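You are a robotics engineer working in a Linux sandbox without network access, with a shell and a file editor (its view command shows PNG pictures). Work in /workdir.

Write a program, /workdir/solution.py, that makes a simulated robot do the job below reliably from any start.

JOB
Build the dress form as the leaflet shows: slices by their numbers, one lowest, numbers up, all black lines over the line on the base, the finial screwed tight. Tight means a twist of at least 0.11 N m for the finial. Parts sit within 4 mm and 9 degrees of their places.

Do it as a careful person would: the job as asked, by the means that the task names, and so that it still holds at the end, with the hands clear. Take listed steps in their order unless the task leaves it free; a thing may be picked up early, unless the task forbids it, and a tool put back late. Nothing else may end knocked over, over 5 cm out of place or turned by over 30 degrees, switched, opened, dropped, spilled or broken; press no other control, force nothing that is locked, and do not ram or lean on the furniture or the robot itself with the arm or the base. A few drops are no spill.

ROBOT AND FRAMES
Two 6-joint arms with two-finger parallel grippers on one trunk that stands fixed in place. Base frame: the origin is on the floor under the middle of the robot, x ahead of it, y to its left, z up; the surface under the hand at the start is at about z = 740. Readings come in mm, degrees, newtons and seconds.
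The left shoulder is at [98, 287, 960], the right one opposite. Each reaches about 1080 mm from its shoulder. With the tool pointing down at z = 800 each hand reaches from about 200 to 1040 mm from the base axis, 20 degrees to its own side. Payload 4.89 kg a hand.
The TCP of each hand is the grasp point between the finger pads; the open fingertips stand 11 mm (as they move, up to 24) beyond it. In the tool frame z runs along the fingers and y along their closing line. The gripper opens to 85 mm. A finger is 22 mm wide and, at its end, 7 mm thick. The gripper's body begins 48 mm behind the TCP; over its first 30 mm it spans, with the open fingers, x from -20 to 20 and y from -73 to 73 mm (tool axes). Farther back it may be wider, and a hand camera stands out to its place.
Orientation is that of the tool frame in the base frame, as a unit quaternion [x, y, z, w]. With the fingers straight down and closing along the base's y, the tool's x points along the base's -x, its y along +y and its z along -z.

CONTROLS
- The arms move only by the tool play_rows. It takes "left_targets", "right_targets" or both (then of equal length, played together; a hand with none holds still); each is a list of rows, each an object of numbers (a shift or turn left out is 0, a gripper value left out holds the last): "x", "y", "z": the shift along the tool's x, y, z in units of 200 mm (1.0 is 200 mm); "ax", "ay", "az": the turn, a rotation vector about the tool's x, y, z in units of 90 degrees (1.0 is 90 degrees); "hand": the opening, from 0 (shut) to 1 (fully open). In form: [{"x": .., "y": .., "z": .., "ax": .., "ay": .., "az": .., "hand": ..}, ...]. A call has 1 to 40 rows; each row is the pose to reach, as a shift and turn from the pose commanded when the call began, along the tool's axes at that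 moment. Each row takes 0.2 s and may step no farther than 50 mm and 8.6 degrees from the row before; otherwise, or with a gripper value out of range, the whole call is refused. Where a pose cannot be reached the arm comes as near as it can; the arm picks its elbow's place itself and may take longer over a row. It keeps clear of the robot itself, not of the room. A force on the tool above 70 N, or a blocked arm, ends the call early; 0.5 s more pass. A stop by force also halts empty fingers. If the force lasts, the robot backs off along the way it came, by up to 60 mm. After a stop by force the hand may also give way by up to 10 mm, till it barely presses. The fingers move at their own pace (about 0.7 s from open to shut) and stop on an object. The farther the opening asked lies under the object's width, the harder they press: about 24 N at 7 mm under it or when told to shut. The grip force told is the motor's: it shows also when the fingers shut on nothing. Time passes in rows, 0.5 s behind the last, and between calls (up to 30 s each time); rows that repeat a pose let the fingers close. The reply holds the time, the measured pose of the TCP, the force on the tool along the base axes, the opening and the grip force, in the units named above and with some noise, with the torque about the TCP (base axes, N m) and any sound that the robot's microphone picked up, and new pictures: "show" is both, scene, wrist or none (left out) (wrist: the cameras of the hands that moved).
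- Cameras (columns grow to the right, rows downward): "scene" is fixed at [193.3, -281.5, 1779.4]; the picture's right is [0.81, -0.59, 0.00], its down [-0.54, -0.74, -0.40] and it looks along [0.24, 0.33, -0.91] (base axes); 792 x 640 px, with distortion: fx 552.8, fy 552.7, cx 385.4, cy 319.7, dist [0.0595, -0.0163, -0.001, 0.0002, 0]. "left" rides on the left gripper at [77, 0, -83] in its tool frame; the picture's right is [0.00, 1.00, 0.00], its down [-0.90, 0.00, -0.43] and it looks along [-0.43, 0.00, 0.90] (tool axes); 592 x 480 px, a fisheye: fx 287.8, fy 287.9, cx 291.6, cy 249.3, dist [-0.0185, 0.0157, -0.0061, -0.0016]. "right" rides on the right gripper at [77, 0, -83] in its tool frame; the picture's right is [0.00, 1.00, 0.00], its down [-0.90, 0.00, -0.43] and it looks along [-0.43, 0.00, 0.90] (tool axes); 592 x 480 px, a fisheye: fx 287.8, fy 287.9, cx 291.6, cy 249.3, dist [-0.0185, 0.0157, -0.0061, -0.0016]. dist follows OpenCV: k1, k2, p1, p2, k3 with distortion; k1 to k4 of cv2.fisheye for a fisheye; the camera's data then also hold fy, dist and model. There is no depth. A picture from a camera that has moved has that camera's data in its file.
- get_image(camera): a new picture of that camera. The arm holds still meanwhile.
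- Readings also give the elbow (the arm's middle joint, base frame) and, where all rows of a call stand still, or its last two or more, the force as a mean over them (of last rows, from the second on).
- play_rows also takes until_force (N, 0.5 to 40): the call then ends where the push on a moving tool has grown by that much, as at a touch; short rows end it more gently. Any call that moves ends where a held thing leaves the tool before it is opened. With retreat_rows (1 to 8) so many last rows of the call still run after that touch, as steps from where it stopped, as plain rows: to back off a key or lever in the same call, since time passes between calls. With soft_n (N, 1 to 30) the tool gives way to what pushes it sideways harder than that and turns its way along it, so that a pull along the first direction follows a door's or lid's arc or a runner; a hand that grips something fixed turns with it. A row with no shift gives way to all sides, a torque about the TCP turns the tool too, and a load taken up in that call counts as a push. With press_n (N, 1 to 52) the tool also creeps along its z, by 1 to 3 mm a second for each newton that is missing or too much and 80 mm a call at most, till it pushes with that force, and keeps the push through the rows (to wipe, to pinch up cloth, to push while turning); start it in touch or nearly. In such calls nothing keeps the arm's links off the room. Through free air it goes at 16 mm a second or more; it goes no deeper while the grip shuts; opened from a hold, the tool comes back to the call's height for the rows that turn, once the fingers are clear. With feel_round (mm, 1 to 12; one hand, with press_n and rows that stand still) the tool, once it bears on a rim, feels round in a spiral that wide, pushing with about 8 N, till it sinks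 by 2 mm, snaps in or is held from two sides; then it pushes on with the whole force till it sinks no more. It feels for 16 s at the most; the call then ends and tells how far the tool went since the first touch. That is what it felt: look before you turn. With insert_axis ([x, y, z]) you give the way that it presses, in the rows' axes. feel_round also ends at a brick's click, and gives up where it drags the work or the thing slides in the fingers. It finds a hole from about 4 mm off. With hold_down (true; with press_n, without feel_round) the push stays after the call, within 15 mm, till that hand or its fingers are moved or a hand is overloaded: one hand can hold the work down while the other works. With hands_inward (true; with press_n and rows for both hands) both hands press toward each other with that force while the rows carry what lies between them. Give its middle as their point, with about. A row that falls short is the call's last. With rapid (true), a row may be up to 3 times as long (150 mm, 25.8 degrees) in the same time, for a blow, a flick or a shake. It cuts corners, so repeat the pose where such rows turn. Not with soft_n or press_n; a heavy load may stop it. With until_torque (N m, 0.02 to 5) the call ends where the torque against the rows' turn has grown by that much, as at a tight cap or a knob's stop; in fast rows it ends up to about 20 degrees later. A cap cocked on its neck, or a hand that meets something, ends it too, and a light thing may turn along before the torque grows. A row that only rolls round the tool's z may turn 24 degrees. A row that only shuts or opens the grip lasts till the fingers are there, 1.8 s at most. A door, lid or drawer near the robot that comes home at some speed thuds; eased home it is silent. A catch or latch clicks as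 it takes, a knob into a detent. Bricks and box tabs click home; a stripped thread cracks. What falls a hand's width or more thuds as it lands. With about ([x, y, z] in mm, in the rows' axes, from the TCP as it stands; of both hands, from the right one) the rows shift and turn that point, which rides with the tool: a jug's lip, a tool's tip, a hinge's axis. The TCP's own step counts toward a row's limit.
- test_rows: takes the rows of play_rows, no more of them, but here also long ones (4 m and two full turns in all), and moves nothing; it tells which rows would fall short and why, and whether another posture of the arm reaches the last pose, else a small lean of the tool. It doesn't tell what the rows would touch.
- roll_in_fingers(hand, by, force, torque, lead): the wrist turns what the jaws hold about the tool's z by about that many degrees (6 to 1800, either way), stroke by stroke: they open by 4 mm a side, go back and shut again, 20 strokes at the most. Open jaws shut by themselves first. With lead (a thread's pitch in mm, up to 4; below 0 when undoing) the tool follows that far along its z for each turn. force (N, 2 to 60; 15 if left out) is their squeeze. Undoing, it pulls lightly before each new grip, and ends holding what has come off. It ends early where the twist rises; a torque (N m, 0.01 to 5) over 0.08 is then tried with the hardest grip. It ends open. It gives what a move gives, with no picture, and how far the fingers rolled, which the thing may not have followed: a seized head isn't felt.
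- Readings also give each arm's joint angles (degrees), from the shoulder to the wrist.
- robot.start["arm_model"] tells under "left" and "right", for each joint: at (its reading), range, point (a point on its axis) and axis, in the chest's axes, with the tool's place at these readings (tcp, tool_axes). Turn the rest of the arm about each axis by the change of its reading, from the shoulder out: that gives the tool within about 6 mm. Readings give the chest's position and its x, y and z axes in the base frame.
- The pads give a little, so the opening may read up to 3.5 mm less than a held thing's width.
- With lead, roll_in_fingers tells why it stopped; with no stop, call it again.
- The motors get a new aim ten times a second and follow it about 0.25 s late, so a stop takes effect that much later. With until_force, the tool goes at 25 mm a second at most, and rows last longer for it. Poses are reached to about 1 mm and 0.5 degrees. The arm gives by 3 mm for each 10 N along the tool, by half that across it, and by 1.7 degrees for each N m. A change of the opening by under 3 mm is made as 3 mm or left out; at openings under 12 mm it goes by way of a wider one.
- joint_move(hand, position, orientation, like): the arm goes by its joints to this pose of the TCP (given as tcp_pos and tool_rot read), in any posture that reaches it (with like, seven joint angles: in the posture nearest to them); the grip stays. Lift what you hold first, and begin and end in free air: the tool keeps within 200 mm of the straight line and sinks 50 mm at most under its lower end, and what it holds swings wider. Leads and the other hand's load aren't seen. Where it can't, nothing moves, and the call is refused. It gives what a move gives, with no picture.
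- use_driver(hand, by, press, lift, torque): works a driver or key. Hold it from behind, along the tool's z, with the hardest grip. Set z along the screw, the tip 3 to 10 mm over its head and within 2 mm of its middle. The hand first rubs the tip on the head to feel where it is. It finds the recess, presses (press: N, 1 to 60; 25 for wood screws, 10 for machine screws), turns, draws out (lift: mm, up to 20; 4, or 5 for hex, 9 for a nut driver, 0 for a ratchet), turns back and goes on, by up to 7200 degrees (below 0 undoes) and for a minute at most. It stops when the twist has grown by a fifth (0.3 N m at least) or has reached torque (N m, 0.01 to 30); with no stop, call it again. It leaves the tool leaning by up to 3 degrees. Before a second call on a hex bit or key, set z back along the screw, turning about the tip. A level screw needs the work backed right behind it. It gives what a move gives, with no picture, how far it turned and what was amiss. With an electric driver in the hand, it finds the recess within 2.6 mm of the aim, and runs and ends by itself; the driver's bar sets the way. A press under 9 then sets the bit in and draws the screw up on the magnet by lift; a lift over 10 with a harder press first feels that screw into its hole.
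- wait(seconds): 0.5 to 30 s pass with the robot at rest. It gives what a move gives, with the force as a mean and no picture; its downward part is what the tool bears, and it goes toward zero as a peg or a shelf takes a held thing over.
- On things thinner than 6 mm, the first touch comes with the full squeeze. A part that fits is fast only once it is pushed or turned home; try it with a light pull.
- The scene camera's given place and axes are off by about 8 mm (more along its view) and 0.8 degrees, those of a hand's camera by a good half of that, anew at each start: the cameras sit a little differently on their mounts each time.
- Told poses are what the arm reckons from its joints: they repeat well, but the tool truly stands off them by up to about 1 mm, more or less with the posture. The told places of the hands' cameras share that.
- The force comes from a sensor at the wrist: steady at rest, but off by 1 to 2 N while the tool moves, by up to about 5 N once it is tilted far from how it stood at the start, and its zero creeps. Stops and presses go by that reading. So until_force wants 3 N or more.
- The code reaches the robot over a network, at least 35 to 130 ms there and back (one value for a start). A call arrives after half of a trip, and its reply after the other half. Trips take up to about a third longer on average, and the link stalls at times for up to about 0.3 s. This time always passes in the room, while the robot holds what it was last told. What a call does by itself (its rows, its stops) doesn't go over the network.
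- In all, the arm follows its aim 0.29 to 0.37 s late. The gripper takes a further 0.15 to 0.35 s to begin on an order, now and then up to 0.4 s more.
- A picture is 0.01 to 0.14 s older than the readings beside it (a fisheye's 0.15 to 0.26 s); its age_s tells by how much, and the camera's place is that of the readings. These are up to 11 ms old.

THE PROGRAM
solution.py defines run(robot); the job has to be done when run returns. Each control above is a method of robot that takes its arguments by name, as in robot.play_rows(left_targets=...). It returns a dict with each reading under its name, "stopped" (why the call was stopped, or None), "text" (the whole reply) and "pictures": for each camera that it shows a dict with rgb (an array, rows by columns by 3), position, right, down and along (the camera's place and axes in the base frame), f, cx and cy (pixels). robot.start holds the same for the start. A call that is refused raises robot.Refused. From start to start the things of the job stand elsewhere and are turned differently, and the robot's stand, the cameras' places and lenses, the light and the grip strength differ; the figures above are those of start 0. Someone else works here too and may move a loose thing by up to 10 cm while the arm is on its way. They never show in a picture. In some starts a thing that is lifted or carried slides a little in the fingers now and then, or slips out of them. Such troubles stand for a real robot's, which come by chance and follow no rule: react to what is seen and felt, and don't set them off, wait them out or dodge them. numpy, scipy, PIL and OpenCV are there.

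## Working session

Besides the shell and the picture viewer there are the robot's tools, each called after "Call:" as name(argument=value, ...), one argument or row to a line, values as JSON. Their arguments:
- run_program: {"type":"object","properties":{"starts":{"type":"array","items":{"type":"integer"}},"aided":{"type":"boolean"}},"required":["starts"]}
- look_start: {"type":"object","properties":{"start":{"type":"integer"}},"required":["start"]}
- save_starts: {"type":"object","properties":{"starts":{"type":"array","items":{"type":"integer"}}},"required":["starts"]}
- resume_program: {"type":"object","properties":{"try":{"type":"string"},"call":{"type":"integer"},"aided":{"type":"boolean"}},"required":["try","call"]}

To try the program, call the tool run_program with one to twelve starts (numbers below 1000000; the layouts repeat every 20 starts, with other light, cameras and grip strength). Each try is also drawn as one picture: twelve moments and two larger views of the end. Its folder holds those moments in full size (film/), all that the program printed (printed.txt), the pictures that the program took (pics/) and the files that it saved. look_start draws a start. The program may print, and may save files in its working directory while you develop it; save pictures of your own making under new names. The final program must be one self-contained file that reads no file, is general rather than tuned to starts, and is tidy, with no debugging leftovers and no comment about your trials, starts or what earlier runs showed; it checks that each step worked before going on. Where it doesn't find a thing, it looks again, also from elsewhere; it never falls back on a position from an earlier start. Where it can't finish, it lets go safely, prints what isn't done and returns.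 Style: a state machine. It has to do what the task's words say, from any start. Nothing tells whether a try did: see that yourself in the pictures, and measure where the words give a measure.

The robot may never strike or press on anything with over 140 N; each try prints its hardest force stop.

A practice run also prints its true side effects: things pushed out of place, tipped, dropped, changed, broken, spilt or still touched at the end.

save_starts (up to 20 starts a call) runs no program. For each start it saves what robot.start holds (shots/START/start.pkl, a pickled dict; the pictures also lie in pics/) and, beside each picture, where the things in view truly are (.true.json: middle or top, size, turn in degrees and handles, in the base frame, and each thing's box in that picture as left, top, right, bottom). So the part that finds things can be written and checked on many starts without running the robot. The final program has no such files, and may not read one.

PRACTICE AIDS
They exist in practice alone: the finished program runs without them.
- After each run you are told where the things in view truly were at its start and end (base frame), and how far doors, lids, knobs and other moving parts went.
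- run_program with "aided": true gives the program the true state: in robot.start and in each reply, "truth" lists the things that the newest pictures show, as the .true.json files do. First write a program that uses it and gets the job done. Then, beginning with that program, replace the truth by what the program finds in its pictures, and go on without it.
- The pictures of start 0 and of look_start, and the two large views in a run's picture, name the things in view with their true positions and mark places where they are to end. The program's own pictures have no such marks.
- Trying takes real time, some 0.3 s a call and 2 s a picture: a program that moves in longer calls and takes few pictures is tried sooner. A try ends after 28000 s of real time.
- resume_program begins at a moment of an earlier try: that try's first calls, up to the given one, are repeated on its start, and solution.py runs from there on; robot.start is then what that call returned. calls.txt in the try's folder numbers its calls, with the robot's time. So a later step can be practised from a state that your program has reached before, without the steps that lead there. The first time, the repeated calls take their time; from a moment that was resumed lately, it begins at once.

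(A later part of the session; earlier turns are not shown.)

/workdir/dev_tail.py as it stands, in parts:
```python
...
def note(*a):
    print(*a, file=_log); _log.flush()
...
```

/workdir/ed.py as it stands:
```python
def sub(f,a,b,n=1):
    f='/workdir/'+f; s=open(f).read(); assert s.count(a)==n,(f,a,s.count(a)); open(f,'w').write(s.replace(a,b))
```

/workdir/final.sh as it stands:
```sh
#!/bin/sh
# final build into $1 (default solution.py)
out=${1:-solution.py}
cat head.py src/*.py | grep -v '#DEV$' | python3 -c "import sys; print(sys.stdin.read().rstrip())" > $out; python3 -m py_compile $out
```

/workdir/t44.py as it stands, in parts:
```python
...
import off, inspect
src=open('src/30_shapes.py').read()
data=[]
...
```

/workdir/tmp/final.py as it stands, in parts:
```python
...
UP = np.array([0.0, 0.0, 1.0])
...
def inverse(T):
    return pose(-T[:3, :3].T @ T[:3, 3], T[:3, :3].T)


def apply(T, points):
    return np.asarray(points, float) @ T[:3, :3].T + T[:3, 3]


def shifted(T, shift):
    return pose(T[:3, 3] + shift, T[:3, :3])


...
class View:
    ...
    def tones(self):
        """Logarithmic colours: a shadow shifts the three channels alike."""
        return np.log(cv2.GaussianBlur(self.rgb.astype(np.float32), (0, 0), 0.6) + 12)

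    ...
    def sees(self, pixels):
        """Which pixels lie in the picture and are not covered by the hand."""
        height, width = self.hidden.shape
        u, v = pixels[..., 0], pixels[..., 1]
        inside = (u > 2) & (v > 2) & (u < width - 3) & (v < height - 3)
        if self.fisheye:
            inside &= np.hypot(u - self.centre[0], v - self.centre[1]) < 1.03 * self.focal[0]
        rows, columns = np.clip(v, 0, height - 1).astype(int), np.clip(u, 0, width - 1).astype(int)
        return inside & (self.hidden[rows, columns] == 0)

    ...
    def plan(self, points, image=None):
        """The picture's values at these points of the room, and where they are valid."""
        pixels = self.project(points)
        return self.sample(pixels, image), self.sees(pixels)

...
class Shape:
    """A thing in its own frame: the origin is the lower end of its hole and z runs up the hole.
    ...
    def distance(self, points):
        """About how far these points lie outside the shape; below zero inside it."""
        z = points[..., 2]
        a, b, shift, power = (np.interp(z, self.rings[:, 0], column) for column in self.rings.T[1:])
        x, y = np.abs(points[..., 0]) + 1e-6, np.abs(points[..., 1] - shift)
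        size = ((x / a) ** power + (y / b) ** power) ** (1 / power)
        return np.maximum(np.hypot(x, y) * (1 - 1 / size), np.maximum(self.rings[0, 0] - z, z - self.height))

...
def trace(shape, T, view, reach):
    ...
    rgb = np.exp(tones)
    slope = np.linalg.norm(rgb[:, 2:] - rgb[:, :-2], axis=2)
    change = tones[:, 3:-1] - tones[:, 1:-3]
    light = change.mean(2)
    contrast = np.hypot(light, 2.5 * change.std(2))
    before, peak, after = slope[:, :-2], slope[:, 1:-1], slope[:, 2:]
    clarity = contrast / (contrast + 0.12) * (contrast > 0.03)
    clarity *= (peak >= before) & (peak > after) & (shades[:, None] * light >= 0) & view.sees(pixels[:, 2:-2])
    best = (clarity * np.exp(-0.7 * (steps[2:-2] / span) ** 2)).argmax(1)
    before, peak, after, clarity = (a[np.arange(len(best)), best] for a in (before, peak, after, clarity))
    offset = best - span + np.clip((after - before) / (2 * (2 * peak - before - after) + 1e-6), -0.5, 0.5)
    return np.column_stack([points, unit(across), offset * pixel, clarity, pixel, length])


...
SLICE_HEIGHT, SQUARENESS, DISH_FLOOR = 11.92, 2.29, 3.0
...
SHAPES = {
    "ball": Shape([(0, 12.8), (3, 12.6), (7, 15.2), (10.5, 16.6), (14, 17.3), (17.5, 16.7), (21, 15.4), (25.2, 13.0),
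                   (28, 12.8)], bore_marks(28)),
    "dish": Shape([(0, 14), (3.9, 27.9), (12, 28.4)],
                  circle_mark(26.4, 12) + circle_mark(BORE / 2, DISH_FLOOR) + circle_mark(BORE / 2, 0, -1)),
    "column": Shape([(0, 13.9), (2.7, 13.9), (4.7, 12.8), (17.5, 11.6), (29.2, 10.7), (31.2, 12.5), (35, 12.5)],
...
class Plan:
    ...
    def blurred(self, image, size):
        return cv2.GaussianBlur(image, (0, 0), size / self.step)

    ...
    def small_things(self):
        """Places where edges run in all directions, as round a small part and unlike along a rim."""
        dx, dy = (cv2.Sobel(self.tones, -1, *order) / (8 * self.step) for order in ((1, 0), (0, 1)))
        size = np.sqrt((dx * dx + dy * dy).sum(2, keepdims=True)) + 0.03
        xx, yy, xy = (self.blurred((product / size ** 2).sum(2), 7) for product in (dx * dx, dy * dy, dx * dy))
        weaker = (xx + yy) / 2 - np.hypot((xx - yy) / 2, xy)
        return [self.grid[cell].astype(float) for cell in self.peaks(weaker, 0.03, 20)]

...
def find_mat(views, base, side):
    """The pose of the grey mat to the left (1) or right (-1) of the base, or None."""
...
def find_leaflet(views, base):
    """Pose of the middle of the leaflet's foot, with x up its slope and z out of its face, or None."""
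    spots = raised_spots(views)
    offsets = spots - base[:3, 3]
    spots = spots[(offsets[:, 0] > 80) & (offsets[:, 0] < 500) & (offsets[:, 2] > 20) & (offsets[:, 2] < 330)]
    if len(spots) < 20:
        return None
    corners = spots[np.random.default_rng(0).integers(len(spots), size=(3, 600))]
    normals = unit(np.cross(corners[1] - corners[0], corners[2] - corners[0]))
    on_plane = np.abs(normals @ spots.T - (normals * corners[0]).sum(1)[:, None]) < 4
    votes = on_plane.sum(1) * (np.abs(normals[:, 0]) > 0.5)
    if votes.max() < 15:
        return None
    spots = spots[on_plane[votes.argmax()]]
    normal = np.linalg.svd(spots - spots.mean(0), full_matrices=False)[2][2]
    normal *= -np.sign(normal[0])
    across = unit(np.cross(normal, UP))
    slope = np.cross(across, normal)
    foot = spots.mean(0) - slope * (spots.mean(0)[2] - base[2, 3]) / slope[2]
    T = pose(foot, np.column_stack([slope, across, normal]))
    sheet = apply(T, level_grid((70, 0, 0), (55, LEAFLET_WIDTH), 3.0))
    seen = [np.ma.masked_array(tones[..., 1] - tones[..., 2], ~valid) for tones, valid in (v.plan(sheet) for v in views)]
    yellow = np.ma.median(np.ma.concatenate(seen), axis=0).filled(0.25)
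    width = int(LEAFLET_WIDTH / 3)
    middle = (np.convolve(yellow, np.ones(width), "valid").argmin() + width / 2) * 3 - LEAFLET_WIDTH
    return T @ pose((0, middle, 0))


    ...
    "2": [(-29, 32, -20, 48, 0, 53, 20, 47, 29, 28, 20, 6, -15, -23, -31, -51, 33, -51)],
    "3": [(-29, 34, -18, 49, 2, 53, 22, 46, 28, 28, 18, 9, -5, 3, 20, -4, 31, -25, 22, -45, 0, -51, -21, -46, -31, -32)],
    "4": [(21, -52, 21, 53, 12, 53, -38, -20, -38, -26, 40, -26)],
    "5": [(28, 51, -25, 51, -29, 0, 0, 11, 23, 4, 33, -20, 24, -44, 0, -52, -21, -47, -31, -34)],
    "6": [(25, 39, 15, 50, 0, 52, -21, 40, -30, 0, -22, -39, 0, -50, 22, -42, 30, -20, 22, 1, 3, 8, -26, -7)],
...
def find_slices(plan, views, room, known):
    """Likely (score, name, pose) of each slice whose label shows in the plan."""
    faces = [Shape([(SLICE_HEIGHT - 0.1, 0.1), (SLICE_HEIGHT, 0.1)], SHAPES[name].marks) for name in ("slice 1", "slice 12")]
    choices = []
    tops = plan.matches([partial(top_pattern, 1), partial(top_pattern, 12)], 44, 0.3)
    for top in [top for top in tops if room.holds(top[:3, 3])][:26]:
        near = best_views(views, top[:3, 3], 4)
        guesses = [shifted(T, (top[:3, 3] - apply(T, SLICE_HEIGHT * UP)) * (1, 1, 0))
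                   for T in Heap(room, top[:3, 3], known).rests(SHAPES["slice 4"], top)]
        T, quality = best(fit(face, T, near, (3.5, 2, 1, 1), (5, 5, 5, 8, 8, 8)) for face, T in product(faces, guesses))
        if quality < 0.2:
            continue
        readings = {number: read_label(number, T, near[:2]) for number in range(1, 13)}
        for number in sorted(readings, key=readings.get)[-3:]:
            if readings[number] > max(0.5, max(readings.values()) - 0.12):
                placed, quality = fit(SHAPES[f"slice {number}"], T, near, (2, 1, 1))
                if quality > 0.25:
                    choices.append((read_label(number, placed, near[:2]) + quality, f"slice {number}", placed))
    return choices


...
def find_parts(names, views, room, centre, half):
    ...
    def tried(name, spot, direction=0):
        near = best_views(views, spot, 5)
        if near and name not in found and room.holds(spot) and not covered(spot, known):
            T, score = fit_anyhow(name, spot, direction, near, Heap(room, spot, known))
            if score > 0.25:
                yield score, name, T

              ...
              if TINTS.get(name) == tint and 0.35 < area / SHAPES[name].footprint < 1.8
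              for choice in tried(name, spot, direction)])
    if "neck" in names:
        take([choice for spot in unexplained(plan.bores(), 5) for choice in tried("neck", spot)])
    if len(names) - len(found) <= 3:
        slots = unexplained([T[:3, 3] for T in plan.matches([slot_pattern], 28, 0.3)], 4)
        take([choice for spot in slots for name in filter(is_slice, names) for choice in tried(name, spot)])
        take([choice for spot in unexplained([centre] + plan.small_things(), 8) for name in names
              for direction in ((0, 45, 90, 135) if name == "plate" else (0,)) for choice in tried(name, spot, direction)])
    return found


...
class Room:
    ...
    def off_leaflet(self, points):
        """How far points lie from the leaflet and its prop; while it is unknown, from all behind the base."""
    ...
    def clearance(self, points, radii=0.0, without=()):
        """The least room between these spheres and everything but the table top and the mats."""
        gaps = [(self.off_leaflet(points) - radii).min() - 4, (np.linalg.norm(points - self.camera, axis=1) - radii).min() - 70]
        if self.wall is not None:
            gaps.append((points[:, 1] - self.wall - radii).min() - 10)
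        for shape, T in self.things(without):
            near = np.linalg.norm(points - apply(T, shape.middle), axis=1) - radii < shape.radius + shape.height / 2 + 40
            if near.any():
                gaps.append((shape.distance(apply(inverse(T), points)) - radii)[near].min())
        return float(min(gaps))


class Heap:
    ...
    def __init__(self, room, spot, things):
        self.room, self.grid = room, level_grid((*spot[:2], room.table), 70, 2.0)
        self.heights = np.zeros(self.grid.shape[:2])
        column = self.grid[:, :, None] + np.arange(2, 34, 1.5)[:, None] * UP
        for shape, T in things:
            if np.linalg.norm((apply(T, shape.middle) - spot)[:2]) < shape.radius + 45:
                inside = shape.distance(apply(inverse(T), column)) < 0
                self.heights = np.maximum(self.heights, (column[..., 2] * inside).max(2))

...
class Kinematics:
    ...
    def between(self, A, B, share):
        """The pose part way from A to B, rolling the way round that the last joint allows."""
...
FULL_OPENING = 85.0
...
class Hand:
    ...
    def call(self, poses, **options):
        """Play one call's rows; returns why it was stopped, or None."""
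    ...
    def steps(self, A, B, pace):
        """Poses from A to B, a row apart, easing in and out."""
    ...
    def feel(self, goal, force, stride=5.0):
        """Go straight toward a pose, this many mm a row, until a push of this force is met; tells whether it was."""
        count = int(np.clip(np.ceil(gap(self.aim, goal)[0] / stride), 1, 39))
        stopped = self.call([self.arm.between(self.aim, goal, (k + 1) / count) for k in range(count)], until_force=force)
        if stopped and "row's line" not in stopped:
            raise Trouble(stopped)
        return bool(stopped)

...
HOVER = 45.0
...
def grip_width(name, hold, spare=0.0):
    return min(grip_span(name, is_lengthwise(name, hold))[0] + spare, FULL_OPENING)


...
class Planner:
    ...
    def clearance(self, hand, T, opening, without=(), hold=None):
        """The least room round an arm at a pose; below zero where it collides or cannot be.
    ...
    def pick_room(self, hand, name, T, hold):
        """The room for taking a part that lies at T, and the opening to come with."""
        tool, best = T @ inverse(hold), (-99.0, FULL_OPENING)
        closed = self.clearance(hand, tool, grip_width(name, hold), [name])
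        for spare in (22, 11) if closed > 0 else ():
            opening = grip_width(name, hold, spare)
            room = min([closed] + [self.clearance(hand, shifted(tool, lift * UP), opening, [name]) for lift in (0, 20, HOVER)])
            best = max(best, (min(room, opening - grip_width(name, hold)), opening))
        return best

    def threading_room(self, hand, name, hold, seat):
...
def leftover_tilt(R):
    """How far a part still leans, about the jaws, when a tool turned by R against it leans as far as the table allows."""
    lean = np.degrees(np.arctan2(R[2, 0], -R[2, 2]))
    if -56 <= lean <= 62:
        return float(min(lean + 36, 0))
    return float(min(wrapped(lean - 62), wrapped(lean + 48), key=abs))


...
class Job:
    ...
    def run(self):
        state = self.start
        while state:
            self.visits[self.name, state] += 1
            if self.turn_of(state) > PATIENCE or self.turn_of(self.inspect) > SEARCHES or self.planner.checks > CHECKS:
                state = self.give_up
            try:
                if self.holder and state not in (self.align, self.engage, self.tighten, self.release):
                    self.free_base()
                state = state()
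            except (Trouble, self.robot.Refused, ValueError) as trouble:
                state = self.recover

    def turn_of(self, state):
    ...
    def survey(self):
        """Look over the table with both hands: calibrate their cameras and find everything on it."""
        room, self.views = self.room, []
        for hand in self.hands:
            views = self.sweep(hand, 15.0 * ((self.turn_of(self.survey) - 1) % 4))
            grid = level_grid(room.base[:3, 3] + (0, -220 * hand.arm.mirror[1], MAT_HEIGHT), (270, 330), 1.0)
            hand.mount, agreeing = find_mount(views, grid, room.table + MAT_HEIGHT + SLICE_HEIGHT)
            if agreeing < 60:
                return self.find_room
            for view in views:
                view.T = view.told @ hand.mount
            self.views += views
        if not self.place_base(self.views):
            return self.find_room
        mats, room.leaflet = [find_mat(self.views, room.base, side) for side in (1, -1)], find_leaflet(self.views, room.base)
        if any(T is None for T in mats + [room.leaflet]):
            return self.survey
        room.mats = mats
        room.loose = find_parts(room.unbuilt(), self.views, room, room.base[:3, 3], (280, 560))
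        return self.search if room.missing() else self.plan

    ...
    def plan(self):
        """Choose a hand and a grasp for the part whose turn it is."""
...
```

```bash
cd /workdir && sed -n 291,540p src/60_job.py; cat dev_tail.py head_dev.py
```

```text
            raise Trouble("no place for the part")
        self.see_hold(hand.look())
        hand.move(shifted(hand.aim, (15 - room.height_over(shape, hand.aim @ hand.hold)) * UP))
        hand.feel(shifted(hand.aim, (-8 - room.height_over(shape, hand.aim @ hand.hold)) * UP), 3, 1.5)
        T = hand.T @ hand.hold
        hand.let_go(grip_width(name, hand.hold, 16))
        room.loose[name] = levelled(shape, T, room)
        if tilt(T) > 25:
            self.forget(name)
        hand.move(shifted(hand.aim, (HOVER + shape.radius * (tilt(T) > 30)) * UP))
        return self.plan

    # ---- states: putting a part on the rod

    def on_rod(self, height):
        """The tool pose at which the held part is on the rod's line at this height."""
        return self.room.base @ pose(height * UP) @ self.seat @ inverse(self.hand.hold)

    def height(self):
        """How high the held part's lower end is over the table."""
        return (inverse(self.room.base) @ self.hand.T @ self.hand.hold)[2, 3]

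    def at_height(self, height):
        return shifted(self.hand.aim, (height - self.height()) * UP)

    def see_rod(self, views):
        """Find the rod's end in two pictures and correct the base's place by it; tells whether it is there."""
        room = self.room
        members = [(rod_end(max(225, room.next_seat() + 2)), np.eye(4))]
        members += [(SHAPES[top], T) for top, T in list(room.built.items())[-1:] if room.next_seat() > 235]
        ahead = unit((room.base[:3, 3] - (views[0].eye + views[1].eye) / 2) * (1, 1, 0))
        fits = [fit(Assembly(members), shifted(room.base, shift * ahead), views, (4, 2, 1, 1),
                    (3, 3, 0.01, 0.001, 0.001, 0.01), ROD_TOP * UP) for shift in (0, -2.5, 2.5)]
        base, quality = best(fits)
        note('rod', *[(np.array([ahead, np.cross(UP, ahead)]) @ (f[0] - room.base)[:3, 3], round(f[1], 2)) for f in fits]); [snap(self.name + ' rod', v, [(Assembly(members), base)], base @ pose(260 * UP)) for v in views]  #DEV
        if quality > 0.2:
            room.base = pose((*base[:2, 3], room.table), room.base[:3, :3])
        return quality > 0.2

    def wants_holder(self):
        return self.name == "finial" and not self.holder and self.turn_of(self.steady) < 6

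    def align(self):
        """Beside the rod's end, see where it and the held part are."""
        name, hand = self.name, self.hand
        if self.wants_holder():
            return self.steady
        goal = self.planner.seat_for(hand, name, hand.hold, hand.aim)
        if goal is None or not self.go(hand, goal[1]):
            self.planner.failed += [goal[1]] if goal else []
            return self.set_down
        self.seat, views, tools = goal[0], [hand.look()], [hand.T]
        hand.move(lookouts(name, self.on_rod(ROD_TOP + 10))[1])
        views.append(hand.look())
        if not self.see_hold(views[1]) or tilt(hand.T @ hand.hold) > 4:
            return self.set_down
        for view, tool in zip(views, tools + [hand.T]):
            view.hide(apply(tool @ hand.hold, SHAPES[name].wall.reshape(-1, 3)))
        if not self.see_rod(views):
            return self.find_form
        if self.planner.threading_room(hand, name, hand.hold, self.seat) < 3:
            return self.set_down
        hand.move(self.on_rod(ROD_TOP + 10), self.on_rod(ROD_TOP + 3), pace=0.5)
        note('rel', vec(inverse(self.seat) @ inverse(self.room.base) @ hand.T @ hand.hold))  #DEV
        return self.engage if name == "finial" else self.thread

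    def find_form(self):
        """The form isn't where it was: find its base anew with an empty hand."""
        self.hand.move(shifted(self.hand.aim, 70 * UP))
        for distance in (560, 380):
            self.place_base(self.look_around(self.room.base[:3, 3], distance, 4))
        return self.align if self.hand.part else self.inspect

    def thread(self):
        """Bring the part's hole over the stud and down past the rod's shoulder."""
        hand, past = self.hand, max(self.room.next_seat() + 4, ROD_SHOULDER - 18)
        for height, force, stride in ((ROD_TOP - 4, 3, 1), (past, 6, 2)):
            if self.height() > height + 1 and hand.feel(self.at_height(height), force, stride):
                note('BLOCKED at', round(self.height(), 1))  #DEV
                hand.press(5, feel_round=3)
                note('felt to', vec(inverse(self.seat) @ inverse(self.room.base) @ hand.T @ hand.hold))  #DEV
                if self.height() > height + (2 if height == past else -1):
                    hand.move(self.at_height(ROD_TOP + 10), pace=0.3)
                    return self.align if self.turn_of(self.thread) % 2 else self.set_down
        return self.lower

    def lower(self):
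        """Guide the part down the rod until it sits."""
        hand, seat = self.hand, self.room.next_seat()
        for _ in range(3):
            if self.height() > seat + 14 and hand.feel(self.at_height(seat + 10), 7):
                note('CAUGHT at', round(self.height(), 1))  #DEV
                hand.press(5, feel_round=3)
        hand.feel(self.at_height(seat - 2), 4, 1.5)
        note('seated at', round(self.height() - seat, 1))  #DEV
        if self.height() > seat + 14:
            hand.move(self.at_height(ROD_TOP + 10), pace=0.3)
            return self.set_down
        return self.release

    def is_seated(self, views):
        """Whether the pictures show the part on top of those before it; if so, it is noted as built."""
        name, room = self.name, self.room
        place = pose(room.next_seat() * UP) @ (np.eye(4) if self.seat is None or is_slice(name) else self.seat)

        def seen(part, T):
            return best(fit(SHAPES[part], shifted(room.base @ T, shift), views, (3, 2, 1, 1), (2, 2, 0.3, 0.3, 0.3, 2))
                        for shift in [0] + [2.5 * heading(toward) for toward in range(0, 360, 90)])

        T, quality = seen(name, place)
        beneath = [seen(top, P)[1] for top, P in list(room.built.items())[-1:]
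                   if SHAPES[top].radius < 1.5 * SHAPES[name].radius]
        note('built', vec(inverse(room.base @ place) @ T), round(quality, 2), np.array(beneath)); snap(name + ' built', views[0], [(SHAPES[name], T)], T)  #DEV
        if quality < max(beneath + [0.26 if is_slice(name) else 0.32]):
            return False
        room.base = shifted(room.base, 0.6 * (T - room.base)[:3, 3] * (1, 1, 0))
        room.built[name], self.seat = place, None
        return True

    def release(self):
        """Let go, draw back, and see that the part sits where it belongs."""
        hand = self.hand
        hand.let_go(grip_width(self.name, self.grasp.hold, 14))
        hand.move(hand.aim @ pose(-70 * UP))
        return self.plan if self.name != "finial" and self.is_seated([hand.look()]) else self.inspect

    def inspect(self):
        """Look from several sides whether the part is on the rod."""
        if self.name == "finial":
            return self.check_finial
        views = self.look_around(apply(self.room.base, self.room.next_seat() * UP), 300, 3)
        if views and self.is_seated(views):
            return self.plan
        self.last_seen.setdefault(self.name, self.room.base[:3, 3])
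        return self.search

    # ---- states: the finial

    def steady(self):
        """Hold the base down with the free hand, so that it doesn't turn with the finial."""
        holder = self.planner.other(self.hand)
        for T in islice(filter(self.planner.is_untried, self.planner.steadying_poses(holder)), 8):
            if self.go(holder, shifted(T, HOVER * UP), 0):
                self.holder = holder
                self.planner.failed.append(T)
                holder.wait_at(T)
                holder.set_opening(0)
                touched = holder.feel(shifted(T, 8 * UP), 5) or holder.feel(shifted(T, -5 * UP), 4, 1.5)
                note('holder', azimuth(T[:, 0]), 180 - tilt(T), touched, (holder.T - T)[:3, 3])  #DEV
                if not touched or gap(holder.T, T)[0] > 6:
                    return self.find_form
                holder.press(15, 5, hold_down=True)
                self.planner.failed.pop()
                break
        return self.align if self.hand.part else self.tighten

    def twist(self):
        """Turn the finial on by two turns at most, and tell the next state."""
        stopped = self.hand.twist(720, TIGHT)
        self.tight = bool(stopped) and "torque" in stopped
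        there = self.hand.width > grip_span("finial", False)[0] + 5
        return self.tighten if there and not stopped else self.release

    def engage(self):
        """Set the finial on the stud and start its thread."""
        if self.hand.feel(self.at_height(ROD_TOP - 10), 3, 1):
            note('finial at', self.height())  #DEV
            return self.twist()
        self.hand.move(self.at_height(ROD_TOP + 10), pace=0.3)
        return self.align

    def tighten(self):
        """Set the open hand round the finial anew, on the rod's line, and turn on."""
        hand, room = self.hand, self.room
        if self.wants_holder():
            return self.steady
        there = np.linalg.norm((hand.aim - room.base)[:2, 3]) < 15
        hold = threading_hold("finial", azimuth(hand.aim[:, 0]) if there else 180)
        tool = pose(apply(room.base, (room.next_seat() + 4) * UP)) @ inverse(hold)
        if not (there or self.go(hand, shifted(tool, HOVER * UP), grip_width("finial", hold, 14))):
            raise Trouble("no way to the finial")
        snap('screw', hand.look(), [(SHAPES['finial'], pose(apply(room.base, (room.next_seat() + 4) * UP)))], pose(apply(room.base, (room.next_seat() + 14) * UP)))  #DEV
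        hand.move(tool, pace=0.5)
        return self.twist()

    def check_finial(self):
        """See from the side that the finial is on the stud and has come down on the cap."""
        room, shape = self.room, SHAPES["finial"]
        seat = room.base @ pose(room.next_seat() * UP)
        views = self.look_around(apply(seat, shape.middle), 200, 2, SLANT_VIEWS)
        T, quality = best(fit(shape, shifted(seat, rise * UP), views, (4, 3, 2, 1, 1), (2, 2, 3, 0.3, 0.3, 0.01))
                          for rise in (0, 4, 8))
        note('finial seen', vec(inverse(seat) @ T), round(quality, 2), self.tight); [snap('finial built', v, [(shape, T)], T) for v in views]  #DEV
        if quality < 0.25:
            self.last_seen.setdefault("finial", room.base[:3, 3])
            return self.search
        room.base = shifted(room.base, (T - seat)[:3, 3] * (1, 1, 0))
        if not self.tight or T[2, 3] > seat[2, 3] + 3.5:
            return self.tighten
        room.built["finial"] = pose(room.next_seat() * UP)
        return self.finish

    # ---- states: the end, and trouble

    def recover(self):
        """After a move that went wrong: get clear, and go on from what is now in the hand."""
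        hand, room = self.hand, self.room
        hand.call([hand.aim] * 2)
        if not room.mats:
            return self.start
        off_rod = np.linalg.norm((hand.T - room.base)[:2, 3])
        if hand.part and hand.squeeze > 0.8:
            on_rod = np.linalg.norm((hand.T @ hand.hold - room.base)[:2, 3]) < 10
            hand.move(shifted(hand.aim, max(20, (ROD_TOP + 15 - self.height()) * on_rod) * UP), pace=0.3)
            return self.set_down
        if hand.part:
            self.last_seen[hand.part] = hand.T[:3, 3]
        if hand.part or hand.squeeze > 0.8:
            hand.let_go(max(hand.width + 14, grip_width(self.name, self.grasp.hold, 14)))
        for each in self.hands:
            backs = [T for T in (each.aim @ pose(-70 * UP), shifted(each.aim, 70 * UP))
                     if gap(each.aim, each.home)[0] > 5 and self.planner.clearance(each, T, each.opening) > 0]
            if backs:
                each.move(backs[0], pace=0.5)
        if self.name is None:
            return self.finish
        return self.inspect if off_rod < 110 and self.name not in room.loose else self.plan

    def finish(self):
        for hand in self.hands:
            self.park(hand)
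        print("The dress form is built.")

    def give_up(self):
        """Put down what is held, clear the hands and tell what is left to do."""
        for step in [self.set_down] * bool(self.hand.part) + [partial(self.park, hand) for hand in self.hands]:
            with suppress(Trouble, self.robot.Refused, ValueError):
                step()
        print("Not done:", ", ".join(self.room.unbuilt()) or "taking the hands back")


def run(robot):
    Job(robot).run()


import os
np.set_printoptions(precision=2, suppress=True, linewidth=200)
_log = open('log.txt', 'w'); _n = [0]; _t0 = time.time()
def note(*a):
    print(*a, file=_log); _log.flush()
def vec(T): return np.concatenate([T[:3, 3], Rotation.from_matrix(T[:3, :3]).as_rotvec(degrees=True)])
def snap(tag, v, things, T, mm=45, size=300):
    c = apply(T, (0, 0, 6)); uv = v.project(c); k = size / 2 / (mm / np.linalg.norm(c - v.eye) * v.focal[0])
    rgb = v.rgb[:, :, ::-1].copy(); rgb[v.hidden > 0, 2] = np.maximum(rgb[v.hidden > 0, 2], 70)
    im = cv2.warpAffine(rgb, np.array([[k, 0, size / 2 - uv[0] * k], [0, k, size / 2 - uv[1] * k]]), (size, size), flags=cv2.INTER_CUBIC)
    im = (255 * (im / 255.) ** 0.7).astype(np.uint8)
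    for sh, P in things:
        for p in (v.project(apply(P, sh.edges(apply(inverse(P), v.eye))[0])) - uv) * k + size / 2:
            cv2.circle(im, (int(p[0] * 16), int(p[1] * 16)), 12, (0, 255, 0), -1, cv2.LINE_AA, 4)
    _n[0] += 1; cv2.imwrite(f"s{_n[0]:03d}_{tag.replace(' ', '_')}.jpg", im)
    pickle.dump(({k: x for k, x in v.__dict__.items() if k != 'tones'}, T), open(f"s{_n[0]:03d}.pkl", 'wb'))
    note('   snap', _n[0])
def keep_room(job):
    _n[0] += 1
    pickle.dump((job.room.__dict__, [h.mount for h in job.hands], [{k: x for k, x in v.__dict__.items() if k != 'tones'} for v in job.views[:18]]), open(f'room{_n[0]:03d}.pkl', 'wb'))
RESUME = None
def dev_state(job, state, keep=False):
    clock = max(h.reply['clock'] for h in job.hands)
    if not keep: note(f"== {job.name} {state.__name__} {clock} cpu {time.process_time():.0f}")
    if keep or state.__name__ in ('plan', 'steady'):
        hands = [{k: getattr(h, k) for k in ('mount', 'aim', 'opening', 'part', 'hold')} for h in job.hands]
        grasp = job.grasp and (job.hands.index(job.grasp.hand), *job.grasp[1:])
        pickle.dump((job.room.__dict__, hands, job.hands.index(job.hand), grasp, job.seat, job.last_seen, state.__name__), open(f"state_{clock}.pkl", 'wb'))
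def dev_resume(job):
    if RESUME:
        clock = job.robot.start['clock']; import glob
        f = min(glob.glob(f'/workdir/runs/{RESUME}/state_*.pkl'), key=lambda f: abs(float(f.split('state_')[1][:-4]) - clock)); note('resume', f, clock)
        room, hands, k, grasp, job.seat, job.last_seen, state = pickle.load(open(f, 'rb'))
        job.room.__dict__.update(room); job.hand = job.hands[k]; job.origin = job.hand.home; job.grasp = grasp and Grasp(job.hands[grasp[0]], *grasp[1:])
        for h, d in zip(job.hands, hands): h.__dict__.update(d)
        return getattr(job, state)
from collections import Counter, namedtuple
from contextlib import suppress
from functools import cached_property, lru_cache, partial
from itertools import combinations, islice, product, takewhile

import cv2
import numpy as np
from scipy.spatial.distance import cdist
from scipy.spatial.transform import Rotation

import pickle, time  #DEV
```

```bash
cd /workdir && cp -r src src_ctx8 && python3 - <<'E'
from ed import sub
sub('src/35_surroundings.py','''    seen = [np.ma.masked_array(tones[..., 1] - tones[..., 2], ~valid) for tones, valid in (v.plan(sheet) for v in views)]
''','''    plans = [view.plan(sheet) for view in views]
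    seen = [np.ma.masked_array(tones[..., 1] - tones[..., 2], ~valid) for tones, valid in plans]
''')
sub('src/36_finding.py','''    "3": [(-29, 34, -18, 49, 2, 53, 22, 46, 28, 28, 18, 9, -5, 3, 20, -4, 31, -25, 22, -45, 0, -51, -21, -46, -31, -32)],
''','''    "3": [(-29, 34, -18, 49, 2, 53, 22, 46, 28, 28, 18, 9, -5, 3, 20, -4, 31, -25, 22, -45, 0, -51, -21, -46,
           -31, -32)],
''')
sub('src/36_finding.py','''    faces = [Shape([(SLICE_HEIGHT - 0.1, 0.1), (SLICE_HEIGHT, 0.1)], SHAPES[name].marks) for name in ("slice 1", "slice 12")]
''','''    pin = [(SLICE_HEIGHT - 0.1, 0.1), (SLICE_HEIGHT, 0.1)]
    faces = [Shape(pin, SHAPES[name].marks) for name in ("slice 1", "slice 12")]  # the marks without an outline
''')
sub('src/36_finding.py','''              for direction in ((0, 45, 90, 135) if name == "plate" else (0,)) for choice in tried(name, spot, direction)])
''','''              for direction in ((0, 45, 90, 135) if name == "plate" else (0,))
              for choice in tried(name, spot, direction)])
''')
sub('src/38_room.py','''        gaps = [(self.off_leaflet(points) - radii).min() - 4, (np.linalg.norm(points - self.camera, axis=1) - radii).min() - 70]
''','''        gaps = [(self.off_leaflet(points) - radii).min() - 4,
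                (np.linalg.norm(points - self.camera, axis=1) - radii).min() - 70]
''')
sub('src/38_room.py','''            near = np.linalg.norm(points - apply(T, shape.middle), axis=1) - radii < shape.radius + shape.height / 2 + 40
''','''            apart = np.linalg.norm(points - apply(T, shape.middle), axis=1) - radii
            near = apart < shape.radius + shape.height / 2 + 40
''')
sub('src/44_hand.py','''        stopped = self.call([self.arm.between(self.aim, goal, (k + 1) / count) for k in range(count)], until_force=force)
''','''        poses = [self.arm.between(self.aim, goal, (k + 1) / count) for k in range(count)]
        stopped = self.call(poses, until_force=force)
''')
sub('src/46_planning.py','''        tool, best = T @ inverse(hold), (-99.0, FULL_OPENING)
        closed = self.clearance(hand, tool, grip_width(name, hold), [name])
        for spare in (22, 11) if closed > 0 else ():
            opening = grip_width(name, hold, spare)
            room = min([closed] + [self.clearance(hand, shifted(tool, lift * UP), opening, [name]) for lift in (0, 20, HOVER)])
            best = max(best, (min(room, opening - grip_width(name, hold)), opening))
        return best
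''','''        tool, options = T @ inverse(hold), [(-99.0, FULL_OPENING)]
        closed = self.clearance(hand, tool, grip_width(name, hold), [name])
        for spare in (22, 11) if closed > 0 else ():
            opening = grip_width(name, hold, spare)
            rooms = [self.clearance(hand, shifted(tool, lift * UP), opening, [name]) for lift in (0, 20, HOVER)]
            options.append((min(closed, *rooms, opening - grip_width(name, hold)), opening))
        return max(options)
''')
sub('src/46_planning.py','''    """How far a part still leans, about the jaws, when a tool turned by R against it leans as far as the table allows."""
''','''    """How far a part still leans when a tool that is turned by R against it leans as far as the table allows."""
''')
sub('src/60_job.py','''        mats, room.leaflet = [find_mat(self.views, room.base, side) for side in (1, -1)], find_leaflet(self.views, room.base)
''','''        mats = [find_mat(self.views, room.base, side) for side in (1, -1)]
        room.leaflet = find_leaflet(self.views, room.base)
''')
sub('src/30_shapes.py','''    best = (clarity * np.exp(-0.7 * (steps[2:-2] / span) ** 2)).argmax(1)
    before, peak, after, clarity = (a[np.arange(len(best)), best] for a in (before, peak, after, clarity))
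    offset = best - span +''','''    chosen = (clarity * np.exp(-0.7 * (steps[2:-2] / span) ** 2)).argmax(1)
    before, peak, after, clarity = (a[np.arange(len(chosen)), chosen] for a in (before, peak, after, clarity))
    offset = chosen - span +''')
sub('src/60_job.py','''            except (Trouble, self.robot.Refused, ValueError) as trouble:
                note('TROUBLE', trouble, '' if isinstance(trouble, Trouble) else __import__('traceback').format_exc())  #DEV
''','''            except (Trouble, self.robot.Refused, ValueError):
                note('TROUBLE', sys.exc_info()[1], '' if sys.exc_info()[0] is Trouble else __import__('traceback').format_exc())  #DEV
''')
sub('src/33_plan.py','''(self.blurred((product / size ** 2).sum(2), 7) for product in (dx * dx, dy * dy, dx * dy))''','''(self.blurred((term / size ** 2).sum(2), 7) for term in (dx * dx, dy * dy, dx * dy))''')
sub('src/38_room.py','''                inside = shape.distance(apply(inverse(T), column)) < 0
                self.heights = np.maximum(self.heights, (column[..., 2] * inside).max(2))''','''                filled = shape.distance(apply(inverse(T), column)) < 0
                self.heights = np.maximum(self.heights, (column[..., 2] * filled).max(2))''')
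sub('src/20_camera.py','''        inside = (u > 2) & (v > 2) & (u < width - 3) & (v < height - 3)
        if self.fisheye:
            inside &= np''','''        framed = (u > 2) & (v > 2) & (u < width - 3) & (v < height - 3)
        if self.fisheye:
            framed &= np''')
sub('src/20_camera.py','return inside & (self.hidden','return framed & (self.hidden')
sub('head_dev.py','import pickle, time','import pickle, sys, time')
E
./final.sh tmp/final.py && awk 'length>120{print FILENAME": "FNR": "length}' tmp/final.py; python3 lint.py tmp/final.py; wc -l tmp/final.py; ./mk.sh; timeout 500 python3 t53.py src 2>&1 | tail -15
```

```text
unused local shared_spots along_columns
unused local shared_spots along_rows
unused local circle_mark z
unused local circle_mark facing
unused local circle_mark step
unused local box_mark shade
unused local box_mark facing
unused local box_mark start
unused local edges eye
unused local best_views around
unused local bores hole
unused local bores blue
unused local find_base disc
unused local find_base rim
unused local find_line middle
unused local find_mat grey
unused local find_mat spots
unused local raised_spots sift
unused local find_leaflet sheet
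unused local label_picture place
unused local read_label y0
unused local read_label y1
unused local shows_number T
unused local shows_number view
unused local find_slices pin
unused local fit_anyhow spot
unused local fit_anyhow views
unused local find_parts tried
unused local rests outward
unused local rests middle
unused local prism spacing
unused local prism rim
unused local steps A
unused local steps B
unused local steps pace
unused local path pace
unused local threading_room hold
unused local threading_room seat
unused local rated_seats hand
unused local rated_seats hold
unused local lookouts back
unused local search shift
unused local see_rod members
unused local see_rod ahead
undefined []
unused ['run', 'slice_shape']
unused attrs []
unknown self attrs []
long []
2094 tmp/final.py
3_18 r l l r r* l r l l r l r l r l l l r r [25 -75/60/z832 -60/50/z863] 17 [27 60/50/z876 75/60/z867] 17 5 711
3_2 r l l r r* r r* l l* r l r* l r l l* l* r r [23 -60/50/z867 -75/60/z842] 17 [22 60/50/z870 75/60/z850] 17 8 1499
3_3 r l r* r r r r l* l r* r r l r l* r l r r* [14 -60/50/z863 -90/60/z858] 16 [20 60/60/z842 60/50/z886] 17 8 2107
3_4 r l l r* r l* r* l l r l r l r l* r l* r r [9 -90/60/z844 -75/50/z870] 17 [17 90/60/z896 60/60/z870] 17 7 1746
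3_5 r l l r r l r l l r*L l* r* l r l* r l r r [17 -60/50/z862 -75/50/z876] 17 [23 75/60/z879 105/60/z896] 16 6 778
3_6 r l l r* r l* r l* l* r l* r* l* r l* l* l* r r [16 -60/50/z869 -75/60/z839] 17 [21 60/60/z832 75/60/z864] 8 8 1759
3_7 r l l r* r* l r l l ? l r* l l l l l* r r [19 -60/50/z871 -75/50/z892] 17 [14 75/60/z849 75/50/z894] 17 7 2323
3_8 r l l r r* r r l r r l* r l* r r l l r r* [14 -75/60/z830 -60/50/z863] 16 [23 60/60/z836 75/60/z876] 17 7 1191
3_9 r l l r r l r l* l r* l r l r l* l l r r* [18 -60/50/z867 -75/60/z836] 17 [17 60/60/z834 60/50/z882] 15 5 1282
1_1 l* l l r* r r r* l l r l r l r l* l l* r r [16 -90/60/z857 -90/50/z900] 17 [19 60/60/z843 60/50/z886] 17 8 2107
1_10 r l l* l r* l r* l* l* r* l r* l r* l l l r r* [16 -60/50/z863 -75/50/z877] 17 [23 60/60/z845 60/50/z889] 17 9 2922
1_12 r l l* r r l r l* l r l r l r l l l r r* [19 -75/60/z832 -60/50/z864] 17 [21 60/60/z837 60/50/z882] 17 7 2119
1_13 r l l r* l l r l l* l l l l r* l* l l r r [17 -60/50/z872 -75/60/z845] 17 [18 60/50/z875 75/60/z854] 17 6 856
1_17 r l l r r l r* l* l* r* l r* l r* l r l r r [19 -75/60/z846 -60/50/z872] 17 [17 60/50/z875 75/60/z853] 17 6 658
1_19 r l l r r* l r l l r r r l* r l l* l r r [19 -75/60/z834 -90/50/z907] 17 [21 60/60/z831 60/50/z878] 17 5 664
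```

```bash
cd /workdir && cat t53.py; cat seq.py; ls runs | tail -30; df -h /workdir | tail -1
```

```text
import sys
src=open('/workdir/off.py').read().replace('/workdir/src/',f'/workdir/{sys.argv[1]}/')
exec(src); from itertools import chain
for f in sorted(glob.glob('runs/013*/room001.pkl'))+[f'runs/011_start{s}/room001.pkl' for s in (1,10,12,13,17,19)]:
    run=f.split('/')[1]; job=job_at(run,0); room=job.room
    if run<'013': room.mats=[find_mat(room_at(run,1)[1],room.base,s) for s in (1,-1)]
    job.hands[1].set_home(np.clip(room.wall + 230, -480, -320))
    out=[]; t=time.time(); most=0
    for name in list(SHAPES):
        if name not in room.loose: out.append('?'); room.built[name]=pose(room.next_seat()*UP); continue
        for h in job.hands: h.aim=h.home
        job.planner.checks=0
        g=job.planner.best_grasp(name,room.loose[name]); most=max(most,job.planner.checks)
        out.append('NONE:'+name if g is None else g.hand.side[0]+('' if g.rest is None else '*')+'L'*is_lengthwise(name,g.hold))
        if name=='finial':
            for h in job.hands:
                ps=job.planner.steadying_poses(h); out.append(f'[{len(ps)} '+' '.join(f'{azimuth(T[:,0]):.0f}/{180-tilt(T):.0f}/z{h.arm.solve(T)[1][3:,2].min():.0f}' for T in ps[:2])+']')
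                if ps: h.wait_at(ps[0]); o=job.planner.other(h); out.append(str(len(job.planner.rated_seats(o,'finial',threading_hold('finial',0))))); h.wait_at(h.home)
        del room.loose[name]; room.built[name]=pose(room.next_seat()*UP)
    print(run[2:].replace('start',''),' '.join(out),round(time.time()-t),most,flush=True)
import sys,re
# compact state sequence of a run: seq.py run [from part]
AB=dict(plan='',approach='a',grip='g',align='A',thread='T',lower='L',release='R',set_down='SD',search='SEARCH',inspect='INSP',recover='RECOV',find_form='FORM',steady='St',engage='E',tighten='Ti',check_finial='Ch')
for run in sys.argv[1:]:
    out=[];last=None
    for l in open(f'/workdir/runs/{run}/log.txt'):
        if l.startswith('=='):
            m=re.match(r'== (.*) (\w+) ([\d.]+) cpu',l); n,s=m[1].replace('slice ',''),m[2]
            if n!=last: out.append(f'| {n}:'); last=n
            out.append(AB.get(s,s))
        elif l.startswith('BLOCKED'): out.append('b'+l.split()[-1][:3])
        elif l.startswith('CAUGHT'): out.append('c'+l.split()[-1][:3])
        elif l.startswith('TROUBLE'): out.append('!'+('left' if 'left the tool' in l else l[8:30].strip())+'!')
        elif l.startswith('moved'): out.append('mv('+l[6:].strip().replace('slice ','')+')')
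    s=' '.join(x for x in out if x).replace('a g A T L R','ok').replace('a g SD','re').replace('a g A T b269 L R','okb').replace('a g A T b268 L R','okb').replace('a g A T b270 L R','okb')
    print(run,s,'\n')
011_start18
011_start19
011_start5
011_start6
011_start9
012_start1
013_start0
013_start14
013_start16
013_start18
013_start2
013_start3
013_start4
013_start5
013_start6
013_start7
013_start8
013_start9
014_start0
014_start18
014_start21
014_start30
014_start31
014_start32
014_start33
014_start35
014_start37
014_start39
014_start5
014_start9
/dev/vda        252G   11G   71G  14% /
```

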